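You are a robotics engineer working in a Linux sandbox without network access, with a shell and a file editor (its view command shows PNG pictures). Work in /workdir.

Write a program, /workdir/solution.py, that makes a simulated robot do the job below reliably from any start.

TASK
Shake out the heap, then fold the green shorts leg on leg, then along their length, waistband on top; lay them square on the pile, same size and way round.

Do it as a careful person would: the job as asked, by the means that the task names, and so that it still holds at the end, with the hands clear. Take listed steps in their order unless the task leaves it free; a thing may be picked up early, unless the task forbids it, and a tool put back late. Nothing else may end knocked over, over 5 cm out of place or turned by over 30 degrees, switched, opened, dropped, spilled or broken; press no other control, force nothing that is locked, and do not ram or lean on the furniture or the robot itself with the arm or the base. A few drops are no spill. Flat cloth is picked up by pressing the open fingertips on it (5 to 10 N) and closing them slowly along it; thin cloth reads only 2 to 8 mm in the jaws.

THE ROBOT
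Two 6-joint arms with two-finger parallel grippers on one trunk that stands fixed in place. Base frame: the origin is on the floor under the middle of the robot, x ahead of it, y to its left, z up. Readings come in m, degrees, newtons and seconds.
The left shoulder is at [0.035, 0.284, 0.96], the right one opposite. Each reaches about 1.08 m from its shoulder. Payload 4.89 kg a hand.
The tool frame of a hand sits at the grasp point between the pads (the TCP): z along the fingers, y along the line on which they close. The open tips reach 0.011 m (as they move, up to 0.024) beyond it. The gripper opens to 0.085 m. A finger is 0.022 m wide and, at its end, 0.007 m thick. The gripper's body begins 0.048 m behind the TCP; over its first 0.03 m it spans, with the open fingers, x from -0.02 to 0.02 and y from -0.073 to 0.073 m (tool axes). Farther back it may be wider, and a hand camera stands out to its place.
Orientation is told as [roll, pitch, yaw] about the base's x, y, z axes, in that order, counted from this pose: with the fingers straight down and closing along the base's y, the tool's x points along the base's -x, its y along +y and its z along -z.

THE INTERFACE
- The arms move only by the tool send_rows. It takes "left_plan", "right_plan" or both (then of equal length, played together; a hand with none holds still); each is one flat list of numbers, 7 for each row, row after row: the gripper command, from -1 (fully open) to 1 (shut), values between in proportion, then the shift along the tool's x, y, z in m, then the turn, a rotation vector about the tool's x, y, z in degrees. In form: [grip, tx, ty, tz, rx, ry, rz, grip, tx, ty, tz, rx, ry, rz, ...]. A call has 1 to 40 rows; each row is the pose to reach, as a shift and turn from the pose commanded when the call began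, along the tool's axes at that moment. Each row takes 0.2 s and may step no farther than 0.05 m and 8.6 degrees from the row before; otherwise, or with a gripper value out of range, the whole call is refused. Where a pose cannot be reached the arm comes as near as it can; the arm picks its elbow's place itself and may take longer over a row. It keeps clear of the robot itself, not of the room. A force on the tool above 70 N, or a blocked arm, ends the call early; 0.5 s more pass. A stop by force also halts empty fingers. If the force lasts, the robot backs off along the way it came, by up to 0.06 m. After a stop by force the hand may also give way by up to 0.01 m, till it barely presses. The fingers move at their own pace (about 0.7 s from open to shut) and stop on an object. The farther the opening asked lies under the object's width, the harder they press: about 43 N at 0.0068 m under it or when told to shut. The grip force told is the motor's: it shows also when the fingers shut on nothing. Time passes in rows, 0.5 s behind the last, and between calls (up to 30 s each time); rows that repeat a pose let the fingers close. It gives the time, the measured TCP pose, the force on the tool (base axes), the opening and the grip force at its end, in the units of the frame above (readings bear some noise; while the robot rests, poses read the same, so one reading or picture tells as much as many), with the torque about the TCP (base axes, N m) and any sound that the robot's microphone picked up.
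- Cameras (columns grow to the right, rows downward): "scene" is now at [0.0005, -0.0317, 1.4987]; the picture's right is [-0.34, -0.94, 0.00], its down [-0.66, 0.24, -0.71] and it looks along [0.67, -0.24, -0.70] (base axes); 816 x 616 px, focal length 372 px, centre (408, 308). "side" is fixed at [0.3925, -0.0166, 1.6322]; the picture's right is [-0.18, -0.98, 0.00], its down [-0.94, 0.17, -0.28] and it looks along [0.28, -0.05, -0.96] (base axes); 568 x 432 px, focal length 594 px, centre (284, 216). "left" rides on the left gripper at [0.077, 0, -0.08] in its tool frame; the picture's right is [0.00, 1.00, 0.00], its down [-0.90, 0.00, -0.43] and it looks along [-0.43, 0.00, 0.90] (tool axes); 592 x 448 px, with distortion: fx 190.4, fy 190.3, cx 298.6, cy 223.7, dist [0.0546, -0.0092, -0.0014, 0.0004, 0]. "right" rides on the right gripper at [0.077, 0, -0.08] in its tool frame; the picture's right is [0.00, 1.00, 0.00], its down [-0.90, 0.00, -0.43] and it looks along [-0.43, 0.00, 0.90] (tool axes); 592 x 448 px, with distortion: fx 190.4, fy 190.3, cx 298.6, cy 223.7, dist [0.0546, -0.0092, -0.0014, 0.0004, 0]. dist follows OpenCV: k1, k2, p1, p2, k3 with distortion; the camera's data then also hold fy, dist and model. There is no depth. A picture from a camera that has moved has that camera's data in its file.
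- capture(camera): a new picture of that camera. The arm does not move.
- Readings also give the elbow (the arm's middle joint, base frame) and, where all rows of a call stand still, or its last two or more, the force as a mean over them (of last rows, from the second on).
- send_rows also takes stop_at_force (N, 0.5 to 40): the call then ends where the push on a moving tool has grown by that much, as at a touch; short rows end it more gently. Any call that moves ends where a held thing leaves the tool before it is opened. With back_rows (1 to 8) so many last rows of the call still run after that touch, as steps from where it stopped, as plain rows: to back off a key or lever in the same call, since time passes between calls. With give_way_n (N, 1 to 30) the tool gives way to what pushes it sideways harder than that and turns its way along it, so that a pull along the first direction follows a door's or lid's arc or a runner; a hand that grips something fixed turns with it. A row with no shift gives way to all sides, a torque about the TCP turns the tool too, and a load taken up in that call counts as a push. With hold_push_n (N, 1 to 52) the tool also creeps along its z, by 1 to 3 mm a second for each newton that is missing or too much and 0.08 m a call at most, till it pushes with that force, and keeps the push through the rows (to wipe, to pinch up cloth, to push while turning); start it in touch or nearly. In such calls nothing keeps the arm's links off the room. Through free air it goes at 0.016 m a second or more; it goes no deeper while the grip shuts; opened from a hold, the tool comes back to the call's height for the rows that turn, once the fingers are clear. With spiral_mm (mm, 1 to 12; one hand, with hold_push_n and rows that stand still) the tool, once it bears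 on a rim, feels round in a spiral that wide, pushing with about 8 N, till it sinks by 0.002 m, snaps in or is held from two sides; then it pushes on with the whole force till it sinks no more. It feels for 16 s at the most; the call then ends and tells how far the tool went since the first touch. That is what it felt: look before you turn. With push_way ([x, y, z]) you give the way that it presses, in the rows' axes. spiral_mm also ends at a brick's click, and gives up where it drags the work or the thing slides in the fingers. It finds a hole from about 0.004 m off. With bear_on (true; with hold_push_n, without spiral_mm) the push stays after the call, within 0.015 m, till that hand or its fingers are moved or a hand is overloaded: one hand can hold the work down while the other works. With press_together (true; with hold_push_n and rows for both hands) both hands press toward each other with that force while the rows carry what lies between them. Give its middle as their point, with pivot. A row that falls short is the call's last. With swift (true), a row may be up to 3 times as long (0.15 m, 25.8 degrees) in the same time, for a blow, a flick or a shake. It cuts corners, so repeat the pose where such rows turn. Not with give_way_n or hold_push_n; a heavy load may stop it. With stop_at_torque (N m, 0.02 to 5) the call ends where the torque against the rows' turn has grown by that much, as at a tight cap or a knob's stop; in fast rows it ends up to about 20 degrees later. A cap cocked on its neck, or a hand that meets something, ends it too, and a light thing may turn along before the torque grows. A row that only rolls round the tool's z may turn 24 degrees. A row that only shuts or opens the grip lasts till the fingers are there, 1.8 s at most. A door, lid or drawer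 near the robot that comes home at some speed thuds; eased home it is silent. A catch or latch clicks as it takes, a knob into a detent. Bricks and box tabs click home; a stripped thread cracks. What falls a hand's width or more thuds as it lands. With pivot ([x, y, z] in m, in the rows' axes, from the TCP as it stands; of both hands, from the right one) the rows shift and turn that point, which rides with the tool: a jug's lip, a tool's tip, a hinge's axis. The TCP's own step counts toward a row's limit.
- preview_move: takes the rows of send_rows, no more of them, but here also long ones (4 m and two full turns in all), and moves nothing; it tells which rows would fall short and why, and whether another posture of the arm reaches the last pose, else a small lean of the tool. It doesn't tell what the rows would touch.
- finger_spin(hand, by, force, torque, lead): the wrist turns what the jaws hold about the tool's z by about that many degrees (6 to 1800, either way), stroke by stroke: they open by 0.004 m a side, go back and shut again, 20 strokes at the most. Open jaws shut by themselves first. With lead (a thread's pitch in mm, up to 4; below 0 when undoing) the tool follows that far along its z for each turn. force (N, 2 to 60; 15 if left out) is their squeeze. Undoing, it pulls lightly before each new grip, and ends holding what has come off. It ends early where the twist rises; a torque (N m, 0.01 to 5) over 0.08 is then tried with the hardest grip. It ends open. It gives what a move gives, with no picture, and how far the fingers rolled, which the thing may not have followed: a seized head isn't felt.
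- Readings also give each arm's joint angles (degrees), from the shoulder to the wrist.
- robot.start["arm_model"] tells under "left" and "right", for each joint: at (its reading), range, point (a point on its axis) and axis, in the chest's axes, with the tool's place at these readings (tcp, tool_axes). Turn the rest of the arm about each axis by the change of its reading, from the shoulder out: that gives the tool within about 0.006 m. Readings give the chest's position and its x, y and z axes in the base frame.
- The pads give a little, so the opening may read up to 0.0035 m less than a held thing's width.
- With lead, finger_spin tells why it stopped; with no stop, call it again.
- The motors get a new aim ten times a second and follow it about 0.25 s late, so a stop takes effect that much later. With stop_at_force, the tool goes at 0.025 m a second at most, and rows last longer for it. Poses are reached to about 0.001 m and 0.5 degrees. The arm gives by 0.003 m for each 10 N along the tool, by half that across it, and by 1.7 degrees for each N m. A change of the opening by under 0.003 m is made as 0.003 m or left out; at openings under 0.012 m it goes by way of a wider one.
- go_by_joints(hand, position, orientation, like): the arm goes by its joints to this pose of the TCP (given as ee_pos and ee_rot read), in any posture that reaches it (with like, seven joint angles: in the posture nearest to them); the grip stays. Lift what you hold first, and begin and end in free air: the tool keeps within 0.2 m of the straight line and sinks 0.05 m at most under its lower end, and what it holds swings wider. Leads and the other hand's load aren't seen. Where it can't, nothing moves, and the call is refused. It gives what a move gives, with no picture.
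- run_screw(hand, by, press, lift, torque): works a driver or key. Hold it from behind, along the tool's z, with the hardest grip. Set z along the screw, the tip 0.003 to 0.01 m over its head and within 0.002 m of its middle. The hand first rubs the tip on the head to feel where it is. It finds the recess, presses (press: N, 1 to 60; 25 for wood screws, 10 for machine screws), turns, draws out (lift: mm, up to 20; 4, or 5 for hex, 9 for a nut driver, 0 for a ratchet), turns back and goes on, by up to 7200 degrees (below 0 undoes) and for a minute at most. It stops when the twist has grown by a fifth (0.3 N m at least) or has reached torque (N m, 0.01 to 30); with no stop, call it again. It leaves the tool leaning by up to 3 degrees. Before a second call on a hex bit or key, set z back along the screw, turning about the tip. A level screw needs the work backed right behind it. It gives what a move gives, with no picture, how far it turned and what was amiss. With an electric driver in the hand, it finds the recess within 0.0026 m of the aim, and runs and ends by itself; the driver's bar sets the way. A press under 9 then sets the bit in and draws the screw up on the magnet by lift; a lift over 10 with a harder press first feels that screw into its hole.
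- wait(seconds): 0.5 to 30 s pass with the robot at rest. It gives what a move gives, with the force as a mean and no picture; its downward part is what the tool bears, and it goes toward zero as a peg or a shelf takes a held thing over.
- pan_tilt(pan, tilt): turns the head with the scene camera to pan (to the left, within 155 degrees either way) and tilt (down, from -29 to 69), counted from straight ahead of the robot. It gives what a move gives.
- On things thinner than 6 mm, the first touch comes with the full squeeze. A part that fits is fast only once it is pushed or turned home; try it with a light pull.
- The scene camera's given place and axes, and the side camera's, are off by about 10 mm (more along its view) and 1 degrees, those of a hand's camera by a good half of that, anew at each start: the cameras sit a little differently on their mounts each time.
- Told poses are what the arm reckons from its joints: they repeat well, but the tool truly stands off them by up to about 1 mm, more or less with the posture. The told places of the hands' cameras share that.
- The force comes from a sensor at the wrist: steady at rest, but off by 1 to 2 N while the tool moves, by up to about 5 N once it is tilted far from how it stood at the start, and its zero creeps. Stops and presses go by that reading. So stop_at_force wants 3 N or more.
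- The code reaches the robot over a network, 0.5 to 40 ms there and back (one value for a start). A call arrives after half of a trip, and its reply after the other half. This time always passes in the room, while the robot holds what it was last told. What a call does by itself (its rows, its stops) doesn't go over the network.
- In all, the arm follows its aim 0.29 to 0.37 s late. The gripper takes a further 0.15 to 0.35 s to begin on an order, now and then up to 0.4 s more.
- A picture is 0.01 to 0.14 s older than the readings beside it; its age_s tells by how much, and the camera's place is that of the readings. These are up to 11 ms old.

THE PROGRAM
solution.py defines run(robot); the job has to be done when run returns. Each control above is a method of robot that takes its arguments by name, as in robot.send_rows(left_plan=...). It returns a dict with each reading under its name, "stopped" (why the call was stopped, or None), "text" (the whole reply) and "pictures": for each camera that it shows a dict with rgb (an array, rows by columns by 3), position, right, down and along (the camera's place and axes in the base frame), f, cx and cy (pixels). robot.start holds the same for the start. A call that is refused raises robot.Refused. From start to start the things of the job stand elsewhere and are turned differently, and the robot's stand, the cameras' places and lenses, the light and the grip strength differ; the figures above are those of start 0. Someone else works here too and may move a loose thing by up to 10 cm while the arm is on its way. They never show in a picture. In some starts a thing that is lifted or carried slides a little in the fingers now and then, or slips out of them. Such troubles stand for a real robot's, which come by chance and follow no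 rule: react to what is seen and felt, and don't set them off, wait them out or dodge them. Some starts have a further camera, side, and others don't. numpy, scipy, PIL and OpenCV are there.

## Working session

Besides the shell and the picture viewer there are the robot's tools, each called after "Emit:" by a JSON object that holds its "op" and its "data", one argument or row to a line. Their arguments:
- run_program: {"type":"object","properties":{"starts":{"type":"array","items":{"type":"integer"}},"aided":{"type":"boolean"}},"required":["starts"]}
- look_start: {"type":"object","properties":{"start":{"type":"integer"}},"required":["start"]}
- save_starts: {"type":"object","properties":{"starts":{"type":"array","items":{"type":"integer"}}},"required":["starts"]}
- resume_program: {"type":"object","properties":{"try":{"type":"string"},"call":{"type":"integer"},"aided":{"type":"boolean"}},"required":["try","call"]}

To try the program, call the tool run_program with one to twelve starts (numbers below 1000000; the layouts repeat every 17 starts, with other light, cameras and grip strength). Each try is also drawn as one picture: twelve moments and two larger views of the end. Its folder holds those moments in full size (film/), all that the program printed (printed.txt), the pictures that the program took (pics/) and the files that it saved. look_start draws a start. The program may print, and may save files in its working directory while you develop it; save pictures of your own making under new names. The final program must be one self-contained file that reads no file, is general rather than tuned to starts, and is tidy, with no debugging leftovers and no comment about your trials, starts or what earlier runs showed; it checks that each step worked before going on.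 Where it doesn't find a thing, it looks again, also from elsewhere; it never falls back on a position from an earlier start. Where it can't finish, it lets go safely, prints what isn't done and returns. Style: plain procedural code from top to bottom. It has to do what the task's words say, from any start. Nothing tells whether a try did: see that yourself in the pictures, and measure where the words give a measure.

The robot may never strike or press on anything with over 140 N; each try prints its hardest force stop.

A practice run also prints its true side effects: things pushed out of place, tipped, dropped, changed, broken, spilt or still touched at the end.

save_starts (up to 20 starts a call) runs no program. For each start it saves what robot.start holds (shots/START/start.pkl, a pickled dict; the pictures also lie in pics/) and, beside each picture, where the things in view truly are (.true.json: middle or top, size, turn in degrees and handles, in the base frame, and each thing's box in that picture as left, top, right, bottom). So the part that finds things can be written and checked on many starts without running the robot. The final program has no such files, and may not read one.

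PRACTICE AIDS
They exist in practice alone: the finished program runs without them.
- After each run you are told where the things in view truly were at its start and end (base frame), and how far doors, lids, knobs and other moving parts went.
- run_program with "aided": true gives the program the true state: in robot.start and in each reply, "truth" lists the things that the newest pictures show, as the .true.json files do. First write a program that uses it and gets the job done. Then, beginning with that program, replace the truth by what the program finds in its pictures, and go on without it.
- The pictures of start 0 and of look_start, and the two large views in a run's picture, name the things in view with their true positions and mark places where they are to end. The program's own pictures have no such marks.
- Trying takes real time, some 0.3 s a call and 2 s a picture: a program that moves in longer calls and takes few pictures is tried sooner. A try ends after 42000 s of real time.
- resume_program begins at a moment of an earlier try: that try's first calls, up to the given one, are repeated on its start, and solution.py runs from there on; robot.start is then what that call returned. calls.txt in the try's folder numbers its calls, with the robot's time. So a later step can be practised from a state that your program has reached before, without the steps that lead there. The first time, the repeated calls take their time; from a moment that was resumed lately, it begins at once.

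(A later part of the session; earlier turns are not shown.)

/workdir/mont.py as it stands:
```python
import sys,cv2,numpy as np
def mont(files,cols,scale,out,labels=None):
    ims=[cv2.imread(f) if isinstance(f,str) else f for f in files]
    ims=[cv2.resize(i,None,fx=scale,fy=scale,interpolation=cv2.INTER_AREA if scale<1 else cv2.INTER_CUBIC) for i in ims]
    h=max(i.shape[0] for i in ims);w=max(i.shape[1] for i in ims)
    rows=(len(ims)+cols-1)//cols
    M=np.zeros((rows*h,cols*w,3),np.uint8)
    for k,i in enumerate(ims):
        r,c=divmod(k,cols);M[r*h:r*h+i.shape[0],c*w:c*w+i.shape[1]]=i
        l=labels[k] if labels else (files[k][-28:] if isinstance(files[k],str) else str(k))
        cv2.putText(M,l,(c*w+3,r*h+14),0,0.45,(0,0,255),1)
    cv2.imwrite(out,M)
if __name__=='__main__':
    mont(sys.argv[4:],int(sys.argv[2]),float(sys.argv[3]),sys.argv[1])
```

```bash
cd /workdir; sed -n 860,1277p solution.py
```

```text
    index = np.argmax(score - 3 * np.maximum(0.08 - wall_distance(ring), 0))
    tip = ring[index]
    inward = way(heading(ring[(index + 14) % len(ring)] - ring[index - 14]) + 90)
    h = h or nearer_hand(tip)
    across = heading(inward) if ahead is None else ahead + np.clip(wrap(heading(inward) - ahead), -35, 35)
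    S["tips"].append(tip)
    yaw = bearing(h, tip) if yaw is None else yaw
    pinch({h: pinch_pose(h, tip + 0.028 * inward, across + 90, yaw, 0.05, height=0.003)}, 0.05)
    return h


def hanging(frame, top):
    """Where the head sees cloth hang in the upright plane across a frame: how far to the left, and how far under the top."""
    picture = without_pile(take("scene"))
    side, drop = np.meshgrid(np.arange(-0.35, 0.35, 0.005), np.arange(0, 0.8, 0.005))
    plane = np.concatenate([to_base(frame, side[..., None] * [0, 1]), top - drop[..., None]], -1)
    pixels = project(picture, plane).astype(np.float32)
    mask = (cv2.remap(picture["green"], pixels[..., 0], pixels[..., 1], cv2.INTER_LINEAR) > 0.5).astype(np.uint8)
    count, labels = cv2.connectedComponents(cv2.morphologyEx(mask, cv2.MORPH_CLOSE, np.ones((7, 3), np.uint8)))
    sizes = np.bincount(labels[drop < 0.4], minlength=count + 1)[1:]
    if sizes.max() < 60:
        raise Trouble("no cloth is seen hanging from the hands")
    cloth = labels == 1 + np.argmax(sizes)
    return side[cloth], drop[cloth]


def take_lowest_point(h, twist):
    """Shakes the shorts from one hand, trails their lowest point on the table and takes it with the other."""
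    other, away = OTHER[h], 90 * SIDE[h]
    frame = best_place([(-0.08, 0, 0.03), (0.05, 0.1, 0.03), (0.05, -0.1, 0.03), (0.35, 0, 0)],
                       [(other, 0, 0, 0.9), (h, -0.03, 0, 0.88), (h, 0.4, 0, 0.9)], away + np.arange(-30, 31, 15), away)[0]
    yaw, top = twist * SIDE[h], to_base(frame, [-0.03, 0])
    go({h: reachable(h, (pose_of(h)[:2] + top) / 2, 0.35, (pose_of(h)[3] + yaw) / 2), other: parked(other)},
       {h: reachable(h, top, 0.78, yaw)}, opening={other: OPEN})
    shake([h], 0.1, 2)
    hand = pose_of(h)
    length = np.clip(hanging(np.r_[hand[:2], heading(hand)], hand[2])[1].max(), 0.3, 0.72)
    yaw_other, u = (frame[2], 0.07) if twist < 0 else (frame[2] + 180 * SIDE[other], 0.0)
    go({h: reachable(h, top, length + 0.02, yaw)},
       {h: reachable(h, to_base(frame, [0.4, 0]), max(length - 0.25, 0.1), yaw, -20 * way(frame[2])),
        other: reachable(other, to_base(frame, [u, 0]), 0.27, yaw_other)})
    for _ in range(3):
        ring = shorts_in(take(other), to_base(frame, [0.1, 0]), 0.35)
        height = pose_of(h)[2] - S["table"]
        if ring is not None and (height < 0.13 or to_frame(frame, ring)[:, 0].min() < to_frame(frame, pose_of(h)[:2])[0] - 0.2):
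            return take_tip(ring, -to_frame(frame, ring)[:, 0], other, frame[2], yaw_other)
        further = {h: moved(h, pose_of(h), np.r_[0.07 * way(frame[2]), -min(0.12, height - 0.08)])}
        if ring is None:
            further = {hand: moved(hand, pose_of(hand), shift) for hand, shift in
                       ((h, [0, 0, -min(0.08, height - 0.08)]), (other, np.r_[0.08 * way(frame[2]), 0.03]))}
        go(further)
    raise Trouble("the trailing end is not seen")


def spread(yaws):
    """Shakes the shorts between the hands and lays them down, their lowest part far away; returns how far left that hung."""
    frame = S["flat"]
    go(*carry(frame, -0.25, 0.6, yaws))
    span = stretch(0.57)
    shake(HANDS, 0.08, 1)
    side, drop = hanging(held_frame()[0], tips(pose_of("left"))[2])
    depth = np.clip(drop.max(), 0.25, 0.6)
    back = min(depth, 0.45, 0.42 + edge_distance(to_base(frame, [-0.45, 0])))
    height = 0.1 + (depth - back) / 0.75
    go(pair(frame, 0, span, depth + 0.02, yaws, 20), pair(frame, -0.09, span, depth - 0.08, yaws, 20),
       pair(frame, -back, span - 0.02, height, yaws, 15), pair(frame, 0.04 - back, span - 0.02, 0.09, yaws, 15))
    return np.average(side, weights=drop + 0.01)


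def find_waist(picture, ring):
    """The waistband's edge from its left corner to its right one, or None.

    It is straight, has its seam as a thin dark line beside it and the body of the shorts behind it.
    """
    ahead, behind = np.roll(ring, -6, 0) - ring, ring - np.roll(ring, 6, 0)
    bend = wrap(heading(ahead.T) - heading(behind.T))
    inward = way(heading((ahead + behind).T) + 90).T
    depths = BAND + np.arange(-0.014, 0.0341, 0.002)
    depth = seam_depth(picture, ring[:, None] + inward[:, None] * depths[:, None], S["table"] + 0.005)
    seam = np.clip((depth - 0.005) / 0.012, 0, 1)
    corners = np.nonzero((bend > 35) & (bend >= np.max([np.roll(bend, k) for k in range(-5, 6)], 0)))[0]
    best, waist = 0.83, None
    for first in corners:
        for last in corners:
            index = np.arange(first, last + 1 + len(ring) * (last < first))[::-1] % len(ring)
            edge = ring[index]
            chord, frame = np.linalg.norm(edge[0] - edge[-1]), waist_frame(edge)
            if not 0.31 < chord < 0.42 or len(index) > chord / 0.004 * 1.2 or abs(wrap(frame[2] - S["flat"][2])) > 60:
                continue
            crook = np.abs(to_frame(frame, edge)[:, 0]).max()
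            body = to_base(frame, np.stack(np.meshgrid(-np.arange(0.03, 0.12, 0.01), np.linspace(-0.45, 0.45, 20) * chord), -1))
            filled = sample(picture, "green", body, S["table"] + 0.005).mean()
            score = seam[index[6:-6]].mean() - 2 * abs(chord - 0.375) - 25 * max(crook - 0.042, 0) - 3 * (1 - filled)
            if score > best:
                best, waist = score, edge
    return waist


def waist_frame(edge):
    """The frame between the corners of the waistband; u runs away from the legs."""
    return np.r_[(edge[0] + edge[-1]) / 2, heading(edge[0] - edge[-1]) - 90]


def corner(ring, angle):
    """The index of the point of an outline that lies farthest along an angle."""
    return np.argmax(ring @ way(angle))


def waist_corners(ring, angle, edge=None):
    """The two far corners of an outline; with an edge, those that keep near its ends."""
    strays = (0, 0) if edge is None else np.maximum(np.linalg.norm(ring - edge[[0, -1], None], axis=2) - 0.035, 0)
    return {h: ring[np.argmax(ring @ way(angle + 45 * SIDE[h]) - stray)] for h, stray in zip(HANDS, strays)}


def lift_heap():
    """Takes the heap by a tip and then by the point that hangs lowest; returns the hand which holds that."""
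    ring = see_shorts(0.6)[1]
    tried = sum(np.linalg.norm(ring - tip, axis=1) < 0.04 for tip in S["tips"])
    return take_lowest_point(take_tip(ring, np.linalg.norm(ring - ring.mean(0), axis=1) - 0.2 * tried), -50)


def open_up(h):
    """Changes the hold from corner to corner until the waistband lies open; returns its edge.

    Held by both hems, the shorts lay their waistband down. Held otherwise, they lay down a hem, which is taken next.
    Each change twists them, so after two they are left to unwind from one hand.
    """
    frame = S["flat"]
    for _ in range(3):
        if S["reading"]["time"] > PATIENCE:
            break
        set_jaws([OTHER[h]], OPEN)
        h = take_lowest_point(h, 70)
        yaws, doubt = mirrored(70), 0.0
        for _ in range(2):
            low = spread(yaws)
            h = "left" if low > doubt * SIDE[h] else "right"
            release({h: np.r_[0.03 * way(frame[2] + 90 * SIDE[h]), 0.04]}, OPEN)
            picture, ring = see_part(to_base(frame, [-0.13, low]), 0.36, frame[2], h)
            edge = find_waist(picture, ring)
            if edge is not None:
                release({OTHER[h]: [0, 0, 0.04]}, OPEN)
                return edge
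            take_tip(ring, to_frame(frame, ring)[:, 0], h, frame[2] + 180, frame[2])
            yaws, doubt = {h: 0, OTHER[h]: -110 * SIDE[OTHER[h]]}, 0.02
    raise Trouble("the waistband does not show")


def lay_flat(edge):
    """Takes the waistband by both corners, shakes the shorts and lays them out, the legs toward the robot."""
    waist = waist_frame(edge)
    corners = waist_corners(see_part(to_base(waist, [-0.05, 0]), 0.42, waist[2], "left")[1], waist[2], edge)
    if not 0.29 < np.linalg.norm(corners["left"] - corners["right"]) < 0.43:
        raise Trouble("the corners of the waistband are not seen")
    frame, yaws = S["flat"], mirrored(-45)
    angle = heading(corners["left"] - corners["right"]) - 90
    inward = {h: angle - 130 * SIDE[h] for h in HANDS}
    pinch({h: pinch_pose(h, corners[h] + 0.03 * way(inward[h]), inward[h], angle + yaws[h], 0.044) for h in HANDS}, 0.044,
          least=0.0026)
    yaws = mirrored(-40)
    go(*carry(frame, -0.4, 0.6, yaws))
    span = stretch(2 * WAIST - 0.018)
    shake(HANDS, 0.12, 2)
    go(*[pair(frame, u, span, height, yaws, lean) for u, height, lean in
         ((-0.52, 0.46, 0), (-0.26, 0.23, -10), (-0.07, 0.06, -10), (-0.025, 0.02, 0), (-0.025, 0.004, 0))])
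    smooth_out({h: frame[2] + 50 * SIDE[h] for h in HANDS})
    release({h: [0, 0, 0.03] for h in HANDS}, 0.044)


def crossings(points, axis, value):
    """Where an outline crosses the line on which one coordinate has this value: the other one, sorted."""
    side = points[:, axis] > value
    found = np.sort(points[side != np.roll(side, 1), 1 - axis])
    if not len(found):
        raise Trouble("the shorts do not lie as expected")
    return found


def see_flat():
    """The outline of the spread shorts, the frame of their waistband and, by side, the inner and outer edge of the leg."""
    S["shorts"] = to_base(S["flat"], [-LENGTH / 2, 0])
    ring = see_shorts(0.56, S["flat"][2], "left")[1]
    frame = waist_frame(list(waist_corners(ring, S["flat"][2]).values()))
    edges = crossings(to_frame(frame, ring), 0, -0.39)
    inner = {h: edges[SIDE[h] * edges > SIDE[h] * edges.mean()] for h in HANDS}
    legs = {h: np.sort(SIDE[h] * inner[h])[[0, -1]] if len(inner[h]) > 1 else np.r_[0, SIDE[h] * inner[h]] for h in HANDS}
    return ring, frame, legs


def stroke_outward(h, frame, u, start, end, height):
    """Strokes outward with shut fingers, just clear of the smooth cloth, which turns back an edge that lies folded on it."""
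    outward = frame[2] + 90 * SIDE[h]
    line = to_base(frame, [[u, SIDE[h] * v] for v in np.linspace(start, end, 20)])
    line = line[pile_distance(line) > min(0.03, pile_distance(line[0]) - 0.001)]
    marks = (0, 0.06), (0, height), (len(line) * 2 // 3, height), (-1, height + 0.004), (-1, 0.07)
    poses = [on_tips(h, line[k], z, outward - 180 * SIDE[h], 0, 15 * way(outward)) for k, z in marks]
    go(with_other({h: poses[0]}), opening={h: 0})
    go(*[{h: pose} for pose in poses[1:]], step=0.03)


def shake_out():
    """Leaves the shorts spread flat, and returns their outline; what slips from one hand is taken on from the other."""
    h = lift_heap()
    for tries_left in (2, 1, 0):
        try:
            lay_flat(open_up(h))
            break
        except Slip as slip:
            if not tries_left or not S["holding"]:
                raise
            print("Taking hold anew:", slip)
            (h,) = S["holding"]
    ring, frame, legs = see_flat()
    for u, height in ((-0.41, 0.007), (-0.32, 0.006)):
        narrow = {h: (inner, outer) for h, (inner, outer) in legs.items() if outer - inner < LEG - 0.03}
        for h, (inner, outer) in narrow.items():
            stroke_outward(h, frame, u, max(2 * outer - inner - LEG - 0.035, inner + 0.005), inner + LEG + 0.01, height)
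        if narrow:
            ring, frame, legs = see_flat()
    demand(area(ring) > 0.203 and min(map(np.ptp, legs.values())) > LEG - 0.035, "the shorts do not lie flat")
    return ring


# ---------------------------------------------------------------- folding

def turning_over(poses, ends, yaws, leans):
    """The stations of an arc from the pinching poses to the given places, turns and leans."""
    stations = []
    for share, rise in ((0.1, 0.25), (0.3, 0.65), (0.5, 0.85), (0.7, 0.65), (0.9, 0.25), (1, 0)):
        station = {}
        for h, pose in poses.items():
            line = ends[h] - tips(pose)[:2]
            yaw, lean = pose[3] + share * (yaws[h] - pose[3]), pose[4:] + share ** 2 * (leans[h] - pose[4:])
            height = 0.018 + rise * np.linalg.norm(line) / 2
            station[h] = on_tips(h, ends[h] - (1 - share) * line, height, yaw, 0.026 * share, lean, most=50)
        stations.append(station)
    return stations


def fold_leg_on_leg(ring):
    """Turns the left half over onto the right one, by its corners at the waistband and at the hem.

    The hem is mirrored about the middle between the legs' outer edges, since a corner may lie turned in.
    """
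    angle, opening = S["flat"][2], 0.042
    waist = waist_corners(ring, angle)
    hem = corner(ring, angle + 135)
    while edge_distance(ring[hem]) < 0.005 and np.linalg.norm(ring[hem] - waist["left"]) > 0.36:
        hem -= 1
    length = np.linalg.norm(ring[hem] - waist["left"])
    other_hem = waist["right"] + length * unit(ring[corner(ring, angle - 135)] - waist["right"])
    legs = ring[np.abs((ring - waist["left"]) @ way(angle) + 0.375) < 0.045] @ way(angle + 90)
    if not len(legs):
        raise Trouble("the legs are not seen")
    other_hem += (legs.min() + legs.max() - (ring[hem] + other_hem) @ way(angle + 90)) * way(angle + 90)
    starts = {"left": to_base(np.r_[waist["left"], angle], [-0.018, -0.022]),
              "right": to_base(np.r_[ring[hem], angle], [0.03, -0.016])}
    ends = {"left": to_base(np.r_[waist["right"], angle], [-0.026, 0.07]),
            "right": to_base(np.r_[other_hem, angle], [0.03, 0.078])}
    yaws = {"left": angle - 40, "right": angle + 90}
    end_yaws = {"left": angle + 40, "right": angle + 90}
    out = {"left": way(angle - 50), "right": way(angle - 90)}
    end_leans = {h: 15 * out[h] for h in HANDS}
    plans = []
    for leans in ((10, 15), (20, 20), (20, 30), (25, 37)):
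        poses = {h: pinch_pose(h, starts[h], yaws[h] - 90, yaws[h], opening, lean * way(yaws[h]))
                 for h, lean in zip(HANDS, leans)}
        stations = turning_over(poses, ends, end_yaws, end_leans)
        plans.append((min(0.035, *map(arm_gap, [poses] + stations)), poses, stations))
    _, poses, stations = max(plans, key=lambda plan: plan[0])
    pinch(poses, opening, hover=0.05)
    go(*stations, step=0.04)
    release({h: np.r_[0.015 * out[h], 0.03] for h in HANDS}, 0.03)


def see_half(h):
    """A picture of the once folded shorts, their frame at the waistband's end of the fold, and their outline in that."""
    frame = S["flat"]
    S["shorts"] = to_base(frame, [-LENGTH / 2, -0.13])
    picture, ring = see_shorts(0.5, frame[2], h)
    uv = to_frame(frame, ring)
    top = uv[:, 0].max()
    far, near = (crossings(uv, 0, top - u)[-1] for u in (0.07, 0.25))
    frame = np.r_[to_base(frame, [top - 0.07, far]), frame[2] + heading([0.18, far - near])]
    uv = to_frame(frame, ring)
    frame[:2] = to_base(frame, [np.mean([crossings(uv, 1, v)[-1] for v in (-0.04, -0.09, -0.14)]), 0])
    uv = to_frame(frame, ring)
    widths = np.array([np.ptp(crossings(uv, 0, u)) for u in (-0.04, -RISE, -0.38)])
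    if np.abs(widths - [WAIST, HIP, HIP]).max() > 0.06:
        raise Trouble("the legs do not lie on each other")
    return picture, frame, uv


def outer_edge(uv, u):
    return uv[np.abs(uv[:, 0] - u) < 0.006, 1].min(initial=0)


def creased(picture, frame, uv, u):
    """Whether a sharp light or dark line runs beside the outer edge of the once folded shorts, about u."""
    rows = [[[row, outer_edge(uv, row) + v] for v in np.arange(0.038, 0.148, 0.002)] for row in u + np.linspace(-0.03, 0.05, 9)]
    light = cv2.GaussianBlur(sample(picture, "light", to_base(frame, rows), S["table"] + 0.01), (5, 1), 1.0)
    bend = np.abs(light[:, 12:] + light[:, :-12] - 2 * light[:, 6:-6]).max(1)
    return np.median(bend) > 0.33


def smooth_half():
    """The edge that was carried over arrives doubled back; strokes turn it out, and the last one the waistband's corner."""
    picture, frame, uv = see_half("right")
    for u, height in ((-0.405, 0.0115), (-0.22, 0.0115), (-0.36, 0.01), (-0.18, 0.01), (-0.41, 0.009)):
        if creased(picture, frame, uv, u):
            edge = -outer_edge(uv, u)
            stroke_outward("right", frame, u, edge - 0.16, edge + 0.005, height)
            picture, frame, uv = see_half("right")
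    stroke_outward("right", frame, -0.04, 0.068, WAIST, 0.0135)
    picture, frame, uv = see_half("left")
    demand(not any(creased(picture, frame, uv, u) for u in (-0.38, -0.23)), "the folded shorts are not smooth")
    demand(abs(uv[:, 1].min() + SIZE[1] + 0.005) < 0.018, "the folded shorts are not as wide as their pile")
    return to_base(frame, uv)


def fold_onto_pile():
    """Lifts the shorts across their crotch, so that waist and legs hang together, and lays them on the pile.

    Where one half lies wider than the other, the right hand keeps farther in, so that it takes both.
    """
    _, frame, uv = see_half("left")
    edge, fold = crossings(uv, 0, 0.02 - SIZE[0])[[0, -1]]
    sides = np.array([edge + np.clip(0.028 + 2 * (fold - edge - HIP + 0.018), 0.028, 0.05), fold - 0.03])
    span, yaws = np.ptp(sides), mirrored(-90)
    line = np.r_[to_base(frame, [-SIZE[0] - 0.003, sides.mean()]), frame[2]]
    poses = pair(line, 0, span, 0.02, yaws)
    pinch({h: pinch_pose(h, tips(poses[h])[:2], line[2], poses[h][3], 0.072, poses[h][4:], 0.004) for h in HANDS}, 0.072, 10)
    go(pair(line, 0, span, 0.34, yaws), step=0.035)
    span = stretch(span + 0.012)
    centring = np.clip(-(uv[:, 1].min() + SIZE[1] + 0.005) / 2, -0.005, 0.008)
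    stations = laying(np.r_[to_base(S["pile"], [0, centring]), S["pile"][2]], span)
    go(stations[0], step=0.035)
    S["stacked"] = True
    go(*stations[1:], step=0.03)
    release({h: np.r_[-0.04 * way(S["pile"][2]), 0.025] for h in HANDS}, 0.045, 0.1)


def check_stack():
    """Sees that the shorts do not stick out over the pile, and that the seam of their waistband shows on top."""
    middle = to_base(S["pile"], MIDDLE)
    picture = look(middle, 0.45, S["pile"][2], "left")
    rings = outlines(picture, middle, S["table"] + PILE_HEIGHT + 0.015)
    if not rings:
        raise Trouble("the pile is not seen")
    uv = to_frame(S["pile"], min(rings, key=lambda ring: np.linalg.norm(ring.mean(0) - middle)))
    demand((np.abs(uv - MIDDLE) - SIZE / 2).max() < 0.015 and (np.ptp(uv, axis=0) - SIZE).max() < 0.025,
           "the shorts stick out over the pile")
    band = to_base(S["pile"], np.stack(np.meshgrid(np.arange(0.174, 0.255, 0.002), np.arange(-0.12, -0.02, 0.004)), -1))
    demand(np.median(seam_depth(picture, band, S["table"] + PILE_HEIGHT + 0.025)) > 0.03, "the waistband does not lie on top")


# ---------------------------------------------------------------- the job

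def clear_pile():
    """Takes the shorts off the pile, or from beside it if it has to slide."""
    if S["stacked"]:
        S["stacked"] = False
        spot = to_base(S["pile"], [0.07, -0.12])
        pinch({"left": pinch_pose("left", spot, S["pile"][2], S["pile"][2] - 90, 0.06, height=PILE_HEIGHT + 0.015)}, 0.06)
    elif np.linalg.norm(S["aside"] - S["offset"]) > 0.03:
        ring = see_shorts(0.6)[1]
        if pile_distance(ring).min() < 0.05:
            take_tip(ring, pile_distance(ring))
    if S["holding"]:
        let_go()


def fold_and_stack():
    slide_pile(S["aside"], 0.03)
    fold_leg_on_leg(shake_out())
    bring_pile_near(smooth_half())
    fold_onto_pile()
    check_stack()


def keep_trying():
    """Does the job; after a step that did not work, it starts over from the heap."""
    for attempt in range(10):
        try:
            if attempt:
                let_go()
                clear_pile()
            fold_and_stack()
            return
        except Trouble as trouble:
            if S["reading"]["time"] > PATIENCE:
                raise
            print("Starting over:", trouble)
    raise Trouble("too many attempts failed")


def tidy_up():
    """Leaves the hands empty and the pile in its own place."""
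    if S["holding"] or min(pose_of(h)[2] for h in HANDS) < S["table"] + 0.15:
        let_go()
    if S["offset"].any():
        slide_pile(np.zeros(2), 0.025)


def run(robot):
    S.update({"robot": robot, "reading": robot.start, "holding": set(), "wood": {}, "tips": [], "table": 0.0, "stacked": False,
              "opening": {h: OPEN for h in HANDS}, "camera shift": np.zeros(2), "offset": np.zeros(2)})
    try:
        survey()
        make_room()
        keep_trying()
    except Trouble as trouble:
        print("Not done:", trouble)
    try:
        tidy_up()
    except Trouble as trouble:
        set_jaws(HANDS, OPEN)
        print("Not tidied up:", trouble)
```

View /workdir/tmp/a.png

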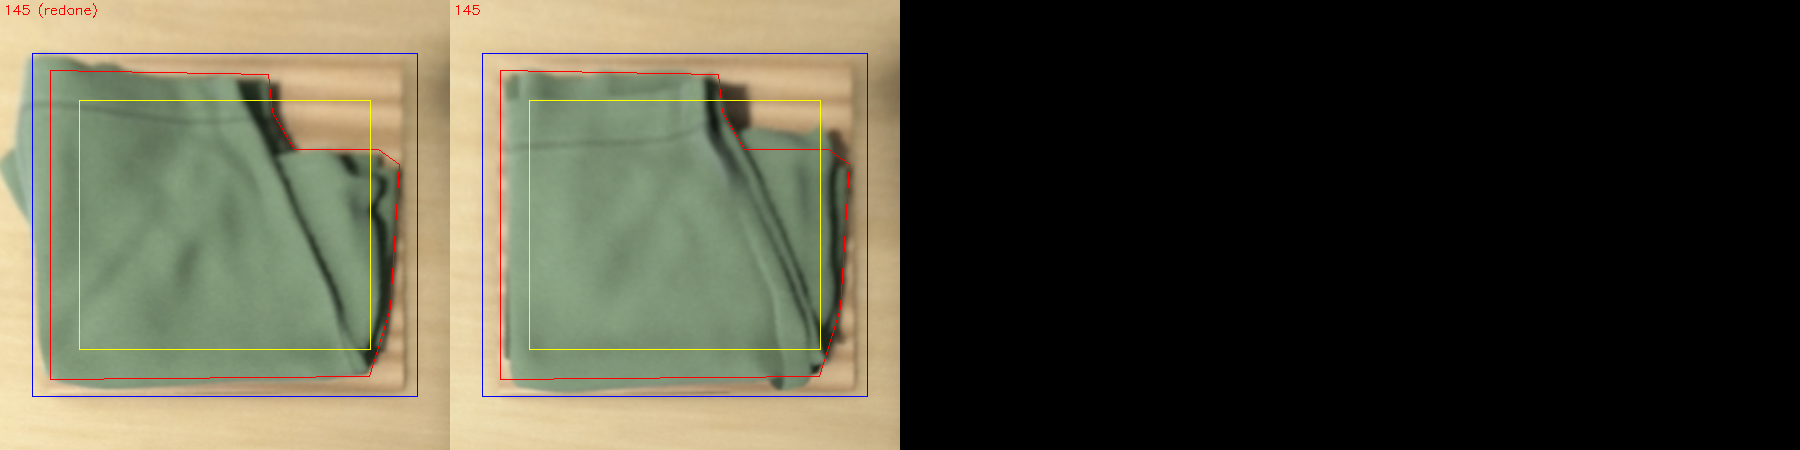

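View /workdir/runs/023_start145/film.png

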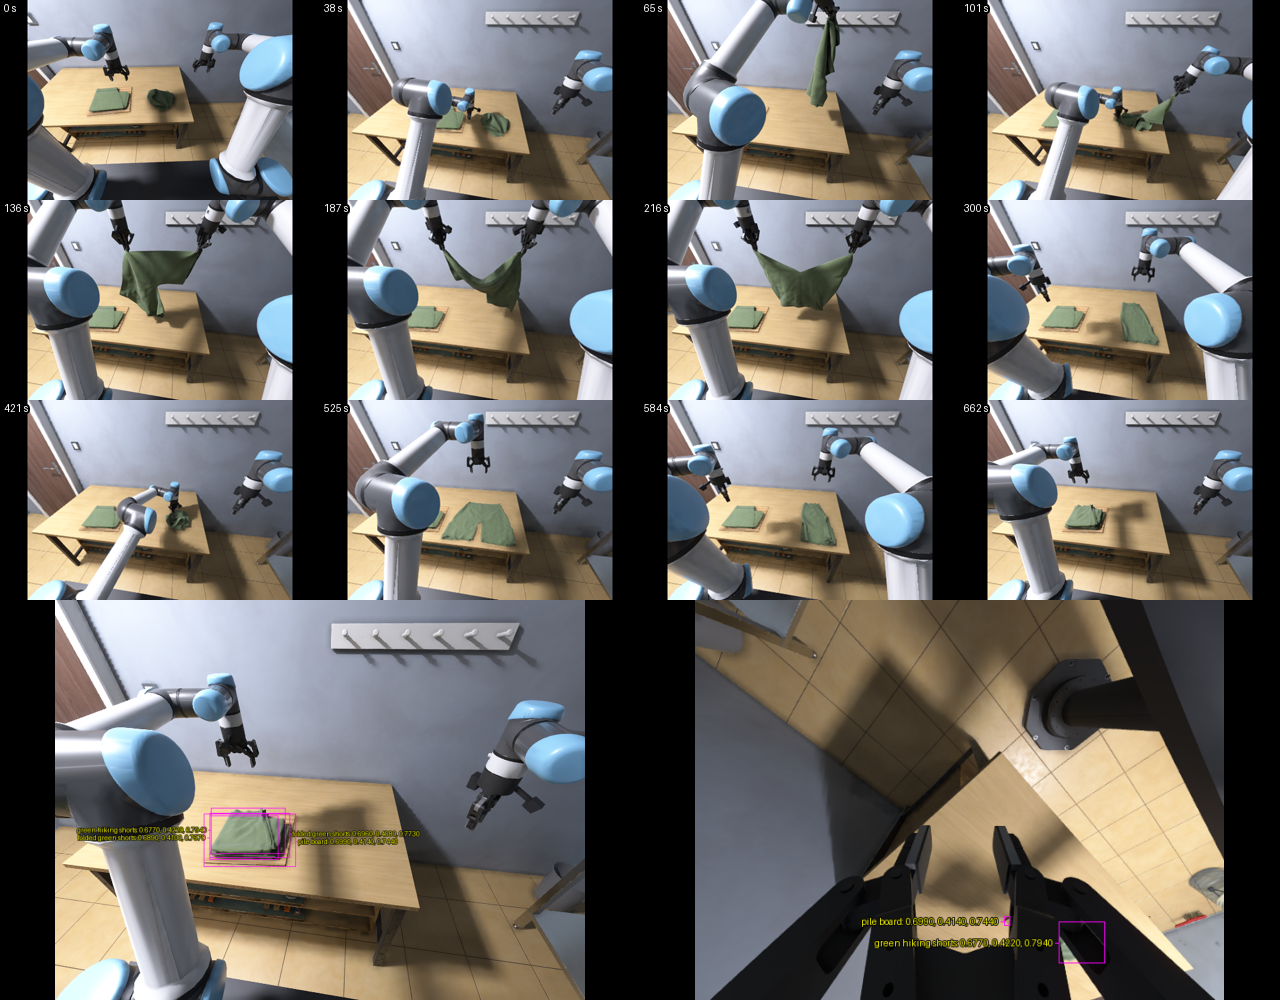

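Emit:
{"op": "run_program", "data": {
  "starts": [136,140,146,147,151,154,155,156,158,162,167,169],
  "aided": false
}}

```text
start 136: the program ran to its end; ended at 301 s after 126 calls; force stops 0; side effects: none; picture: runs/024_start136/film.png
truly, at the start (base frame, m): green hiking shorts middle [0.713, -0.07, 0.773], its own corners (two of the hem, then the upper outer ends) [[0.668, -0.052, 0.741], [0.653, -0.168, 0.741], [0.758, -0.201, 0.745], [0.809, -0.059, 0.743]], the middle of its top edge [0.721, -0.149, 0.741], 19% lying open
truly, at the end (base frame, m): green hiking shorts middle [0.62, 0.579, 0.792], its own corners (two of the hem, then the upper outer ends) [[0.673, 0.456, 0.783], [0.708, 0.445, 0.786], [0.764, 0.521, 0.791], [0.755, 0.56, 0.827]], the middle of its top edge [0.765, 0.708, 0.789], 30% lying open; folded green shorts middle [0.634, 0.562, 0.773], turned -87.0 degrees; folded green shorts middle [0.626, 0.561, 0.757], turned -90.0 degrees; pile board middle [0.637, 0.567, 0.744], turned -89.0 degrees

start 140: the program ran to its end; ended at 464 s after 190 calls; force stops 0; side effects: none; picture: runs/024_start140/film.png
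truly, at the start (base frame, m): green hiking shorts middle [0.499, -0.086, 0.773], its own corners (two of the hem, then the upper outer ends) [[0.451, -0.086, 0.741], [0.48, -0.2, 0.741], [0.589, -0.192, 0.745], [0.585, -0.041, 0.743]], the middle of its top edge [0.536, -0.157, 0.741], 19% lying open
truly, at the end (base frame, m): green hiking shorts middle [0.484, 0.547, 0.792], its own corners (two of the hem, then the upper outer ends) [[0.505, 0.408, 0.786], [0.524, 0.378, 0.791], [0.605, 0.455, 0.783], [0.603, 0.489, 0.824]], the middle of its top edge [0.663, 0.628, 0.796], 30% lying open; folded green shorts middle [0.493, 0.526, 0.773], turned -106.0 degrees; folded green shorts middle [0.494, 0.537, 0.757], turned -109.0 degrees; pile board middle [0.498, 0.53, 0.744], turned -107.0 degrees
Taking hold anew: the right hand has no cloth

start 146: the program ran to its end; ended at 489 s after 205 calls; force stops 0; side effects: none; picture: runs/024_start146/film.png
truly, at the start (base frame, m): green hiking shorts middle [0.449, -0.303, 0.773], its own corners (two of the hem, then the upper outer ends) [[0.41, -0.275, 0.741], [0.367, -0.385, 0.741], [0.461, -0.442, 0.745], [0.545, -0.316, 0.743]], the middle of its top edge [0.438, -0.382, 0.741], 19% lying open; folded green shorts middle [0.414, 0.241, 0.773], turned -78.0 degrees; pile board middle [0.416, 0.247, 0.744], turned -79.0 degrees; folded green shorts middle [0.409, 0.246, 0.757], turned -81.0 degrees
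truly, at the end (base frame, m): green hiking shorts middle [0.39, 0.26, 0.792], its own corners (two of the hem, then the upper outer ends) [[0.494, 0.116, 0.783], [0.474, 0.142, 0.782], [0.506, 0.245, 0.827], [0.533, 0.24, 0.789]], the middle of its top edge [0.513, 0.404, 0.803], 30% lying open; folded green shorts middle [0.412, 0.243, 0.773], turned -79.0 degrees; folded green shorts middle [0.407, 0.248, 0.757], turned -81.0 degrees; pile board middle [0.415, 0.249, 0.744], turned -80.0 degrees

start 147: the program ran to its end; ended at 516 s after 206 calls; force stops 0; side effects: none; picture: runs/024_start147/film.png
truly, at the start (base frame, m): green hiking shorts middle [0.51, -0.073, 0.773], its own corners (two of the hem, then the upper outer ends) [[0.462, -0.079, 0.741], [0.507, -0.188, 0.741], [0.615, -0.164, 0.745], [0.589, -0.016, 0.743]], the middle of its top edge [0.556, -0.138, 0.741], 19% lying open; folded green shorts middle [0.52, 0.492, 0.773], turned -106.0 degrees
truly, at the end (base frame, m): green hiking shorts middle [0.498, 0.523, 0.794], its own corners (two of the hem, then the upper outer ends) [[0.527, 0.436, 0.783], [0.556, 0.362, 0.79], [0.613, 0.435, 0.783], [0.605, 0.464, 0.82]], the middle of its top edge [0.669, 0.604, 0.793], 28% lying open; folded green shorts middle [0.509, 0.5, 0.773], turned -106.0 degrees; folded green shorts middle [0.51, 0.511, 0.757], turned -108.0 degrees; pile board middle [0.514, 0.504, 0.744], turned -107.0 degrees
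Taking hold anew: the right hand has no cloth

start 151: the program ran to its end; ended at 437 s after 183 calls; force stops 0; side effects: none; picture: runs/024_start151/film.png
truly, at the start (base frame, m): green hiking shorts middle [0.523, 0.044, 0.773], its own corners (two of the hem, then the upper outer ends) [[0.475, 0.044, 0.741], [0.503, -0.07, 0.741], [0.613, -0.063, 0.745], [0.609, 0.088, 0.743]], the middle of its top edge [0.559, -0.028, 0.741], 19% lying open; folded green shorts middle [0.542, 0.548, 0.773], turned -65.0 degrees; folded green shorts middle [0.525, 0.561, 0.757], turned -67.0 degrees; pile board middle [0.544, 0.554, 0.744], turned -66.0 degrees
truly, at the end (base frame, m): green hiking shorts middle [0.517, 0.561, 0.793], its own corners (two of the hem, then the upper outer ends) [[0.578, 0.456, 0.782], [0.614, 0.44, 0.782], [0.676, 0.586, 0.774], [0.633, 0.584, 0.821]], the middle of its top edge [0.606, 0.736, 0.806], 31% lying open; folded green shorts middle [0.535, 0.546, 0.773], turned -68.0 degrees; folded green shorts middle [0.521, 0.557, 0.757], turned -70.0 degrees; pile board middle [0.537, 0.553, 0.744], turned -69.0 degrees
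Starting over: the shorts do not lie as expected

start 154: the program ran to its end; ended at 284 s after 117 calls; force stops 0; side effects: none; picture: runs/024_start154/film.png
truly, at the start (base frame, m): green hiking shorts middle [0.767, 0.003, 0.773], its own corners (two of the hem, then the upper outer ends) [[0.72, 0.015, 0.741], [0.721, -0.102, 0.741], [0.829, -0.121, 0.745], [0.861, 0.027, 0.743]], the middle of its top edge [0.785, -0.074, 0.741], 19% lying open; folded green shorts middle [0.671, 0.523, 0.773], turned -104.0 degrees
truly, at the end (base frame, m): green hiking shorts middle [0.664, 0.541, 0.792], its own corners (two of the hem, then the upper outer ends) [[0.667, 0.413, 0.782], [0.736, 0.38, 0.776], [0.784, 0.456, 0.791], [0.778, 0.492, 0.797]], the middle of its top edge [0.823, 0.635, 0.786], 29% lying open; folded green shorts middle [0.67, 0.522, 0.773], turned -103.0 degrees; folded green shorts middle [0.669, 0.532, 0.757], turned -105.0 degrees; pile board middle [0.676, 0.526, 0.744], turned -104.0 degrees

start 155: the program ran to its end; ended at 311 s after 135 calls; force stops 0; side effects: none; picture: runs/024_start155/film.png
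truly, at the start (base frame, m): green hiking shorts middle [0.792, -0.047, 0.773], its own corners (two of the hem, then the upper outer ends) [[0.751, -0.02, 0.741], [0.713, -0.131, 0.741], [0.809, -0.185, 0.745], [0.888, -0.056, 0.743]], the middle of its top edge [0.783, -0.126, 0.741], 19% lying open; folded green shorts middle [0.751, 0.352, 0.773], turned -97.0 degrees; folded green shorts middle [0.744, 0.359, 0.757], turned -99.0 degrees; pile board middle [0.755, 0.357, 0.744], turned -98.0 degrees
truly, at the end (base frame, m): green hiking shorts middle [0.744, 0.378, 0.792], its own corners (two of the hem, then the upper outer ends) [[0.789, 0.251, 0.782], [0.81, 0.24, 0.791], [0.884, 0.315, 0.786], [0.854, 0.309, 0.808]], the middle of its top edge [0.903, 0.473, 0.806], 29% lying open; folded green shorts middle [0.751, 0.354, 0.773], turned -97.0 degrees; folded green shorts middle [0.745, 0.361, 0.757], turned -99.0 degrees; pile board middle [0.755, 0.359, 0.744], turned -98.0 degrees

start 156: the program ran to its end; ended at 631 s after 261 calls; force stops 0; side effects: none; picture: runs/024_start156/film.png
truly, at the start (base frame, m): green hiking shorts middle [0.692, -0.054, 0.773], its own corners (two of the hem, then the upper outer ends) [[0.652, -0.026, 0.741], [0.611, -0.136, 0.741], [0.705, -0.192, 0.745], [0.788, -0.066, 0.743]], the middle of its top edge [0.681, -0.133, 0.741], 19% lying open; folded green shorts middle [0.663, 0.394, 0.773], turned -78.0 degrees; folded green shorts middle [0.657, 0.399, 0.757], turned -80.0 degrees; pile board middle [0.665, 0.4, 0.744], turned -79.0 degrees
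truly, at the end (base frame, m): green hiking shorts middle [0.646, 0.405, 0.793], its own corners (two of the hem, then the upper outer ends) [[0.707, 0.275, 0.783], [0.778, 0.296, 0.777], [0.803, 0.369, 0.793], [0.771, 0.415, 0.819]], the middle of its top edge [0.773, 0.548, 0.791], 30% lying open; folded green shorts middle [0.663, 0.393, 0.773], turned -79.0 degrees; folded green shorts middle [0.657, 0.397, 0.757], turned -82.0 degrees; pile board middle [0.666, 0.399, 0.744], turned -81.0 degrees
Taking hold anew: the right hand has no cloth
Starting over: the shorts do not lie flat

start 158: the program ran to its end; ended at 319 s after 137 calls; force stops 0; side effects: none; picture: runs/024_start158/film.png
truly, at the start (base frame, m): green hiking shorts middle [0.671, -0.013, 0.773], its own corners (two of the hem, then the upper outer ends) [[0.623, -0.005, 0.741], [0.632, -0.122, 0.741], [0.741, -0.133, 0.745], [0.763, 0.016, 0.743]], the middle of its top edge [0.694, -0.089, 0.741], 19% lying open; folded green shorts middle [0.648, 0.513, 0.773], turned -87.0 degrees; folded green shorts middle [0.64, 0.512, 0.757], turned -89.0 degrees; pile board middle [0.651, 0.518, 0.744], turned -88.0 degrees
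truly, at the end (base frame, m): green hiking shorts middle [0.634, 0.536, 0.792], its own corners (two of the hem, then the upper outer ends) [[0.701, 0.395, 0.788], [0.733, 0.389, 0.787], [0.778, 0.495, 0.782], [0.765, 0.519, 0.826]], the middle of its top edge [0.771, 0.672, 0.803], 30% lying open; folded green shorts middle [0.647, 0.515, 0.773], turned -86.0 degrees; folded green shorts middle [0.64, 0.515, 0.757], turned -89.0 degrees; pile board middle [0.651, 0.521, 0.744], turned -88.0 degrees

start 162: the program ran to its end; ended at 377 s after 158 calls; force stops 0; side effects: none; picture: runs/024_start162/film.png
truly, at the start (base frame, m): green hiking shorts middle [0.68, -0.017, 0.773], its own corners (two of the hem, then the upper outer ends) [[0.635, 0.001, 0.741], [0.621, -0.116, 0.741], [0.727, -0.148, 0.745], [0.776, -0.005, 0.743]], the middle of its top edge [0.689, -0.096, 0.741], 19% lying open; folded green shorts middle [0.696, 0.408, 0.773], turned -84.0 degrees; folded green shorts middle [0.689, 0.41, 0.757], turned -87.0 degrees; pile board middle [0.699, 0.414, 0.744], turned -85.0 degrees
truly, at the end (base frame, m): green hiking shorts middle [0.683, 0.436, 0.792], its own corners (two of the hem, then the upper outer ends) [[0.742, 0.295, 0.783], [0.779, 0.29, 0.799], [0.836, 0.411, 0.783], [0.803, 0.411, 0.821]], the middle of its top edge [0.811, 0.576, 0.805], 30% lying open; folded green shorts middle [0.696, 0.411, 0.773], turned -85.0 degrees; folded green shorts middle [0.69, 0.413, 0.757], turned -87.0 degrees; pile board middle [0.7, 0.417, 0.744], turned -86.0 degrees

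start 167: the program ran to its end; ended at 393 s after 164 calls; force stops 0; side effects: none; picture: runs/024_start167/film.png
truly, at the start (base frame, m): green hiking shorts middle [0.802, 0.126, 0.773], its own corners (two of the hem, then the upper outer ends) [[0.757, 0.144, 0.741], [0.743, 0.027, 0.741], [0.849, -0.004, 0.745], [0.898, 0.138, 0.743]], the middle of its top edge [0.811, 0.047, 0.741], 19% lying open; folded green shorts middle [0.793, 0.517, 0.773], turned -81.0 degrees; folded green shorts middle [0.787, 0.52, 0.757], turned -84.0 degrees; pile board middle [0.796, 0.523, 0.744], turned -82.0 degrees
truly, at the end (base frame, m): green hiking shorts middle [0.782, 0.533, 0.792], its own corners (two of the hem, then the upper outer ends) [[0.871, 0.397, 0.787], [0.893, 0.4, 0.797], [0.933, 0.503, 0.787], [0.883, 0.503, 0.82]], the middle of its top edge [0.919, 0.651, 0.808], 29% lying open; folded green shorts middle [0.796, 0.519, 0.773], turned -83.0 degrees; folded green shorts middle [0.789, 0.521, 0.757], turned -86.0 degrees; pile board middle [0.799, 0.525, 0.744], turned -85.0 degrees
Taking hold anew: the right hand has no cloth

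start 169: the program ran to its end; ended at 579 s after 237 calls; force stops 0; side effects: none; picture: runs/024_start169/film.png
truly, at the start (base frame, m): green hiking shorts middle [0.781, 0.09, 0.773], its own corners (two of the hem, then the upper outer ends) [[0.741, 0.118, 0.741], [0.699, 0.008, 0.741], [0.793, -0.049, 0.745], [0.877, 0.077, 0.743]], the middle of its top edge [0.77, 0.011, 0.741], 19% lying open; folded green shorts middle [0.754, 0.522, 0.773], turned -98.0 degrees; folded green shorts middle [0.749, 0.53, 0.757], turned -100.0 degrees; pile board middle [0.759, 0.526, 0.744], turned -99.0 degrees
truly, at the end (base frame, m): green hiking shorts middle [0.741, 0.55, 0.792], its own corners (two of the hem, then the upper outer ends) [[0.805, 0.393, 0.783], [0.765, 0.41, 0.782], [0.862, 0.498, 0.818], [0.888, 0.501, 0.791]], the middle of its top edge [0.906, 0.66, 0.796], 31% lying open; folded green shorts middle [0.752, 0.526, 0.773], turned -97.0 degrees; folded green shorts middle [0.746, 0.534, 0.757], turned -100.0 degrees; pile board middle [0.757, 0.531, 0.744], turned -99.0 degrees
Starting over: the shorts do not lie flat
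```

```bash
cd /workdir; cmp solution.py runs/024_start136/solution.py && echo same; python3 fin2.py 024 400 136,140,146,147,151,154,155,156,158,162,167,169; for s in runs/024_*; do echo $s: $(cat $s/printed.txt); done
```

```text
same
136 146 last fit 0.0023 beyond near/far/left/right   6   4  -1  -7 size 271 x 288
140 215 last fit 0.0020 beyond near/far/left/right   7   5   2  -8 size 274 x 290
146 232 last fit 0.0043 beyond near/far/left/right   8   3  11   9 size 272 x 316
147 233 last fit 0.0047 beyond near/far/left/right  11   0   6  -3 size 273 x 299
151 210 last fit 0.0022 beyond near/far/left/right  -0  10   8   7 size 271 x 312
154 137 last fit 0.0054 beyond near/far/left/right  10   3   4  -2 size 274 x 298
155 157 last fit 0.0038 beyond near/far/left/right   3  12   5  -4 size 275 x 297
156 292 last fit 0.0024 beyond near/far/left/right   7  10  -2   9 size 277 x 302
158 159 last fit 0.0039 beyond near/far/left/right   4   7   8   5 size 273 x 309
162 182 last fit 0.0047 beyond near/far/left/right   4   7  13   2 size 273 x 310
167 181 last fit 0.0026 beyond near/far/left/right   3  10   1  -5 size 274 x 292
169 267 last fit 0.0021 beyond near/far/left/right   4   4   6   5 size 269 x 308
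runs/024_start136:
runs/024_start140: Taking hold anew: the right hand has no cloth
runs/024_start146:
runs/024_start147: Taking hold anew: the right hand has no cloth
runs/024_start151: Starting over: the shorts do not lie as expected
runs/024_start154:
runs/024_start155:
runs/024_start156: Taking hold anew: the right hand has no cloth Starting over: the shorts do not lie flat
runs/024_start158:
runs/024_start162:
runs/024_start167: Taking hold anew: the right hand has no cloth
runs/024_start169: Starting over: the shorts do not lie flat
```

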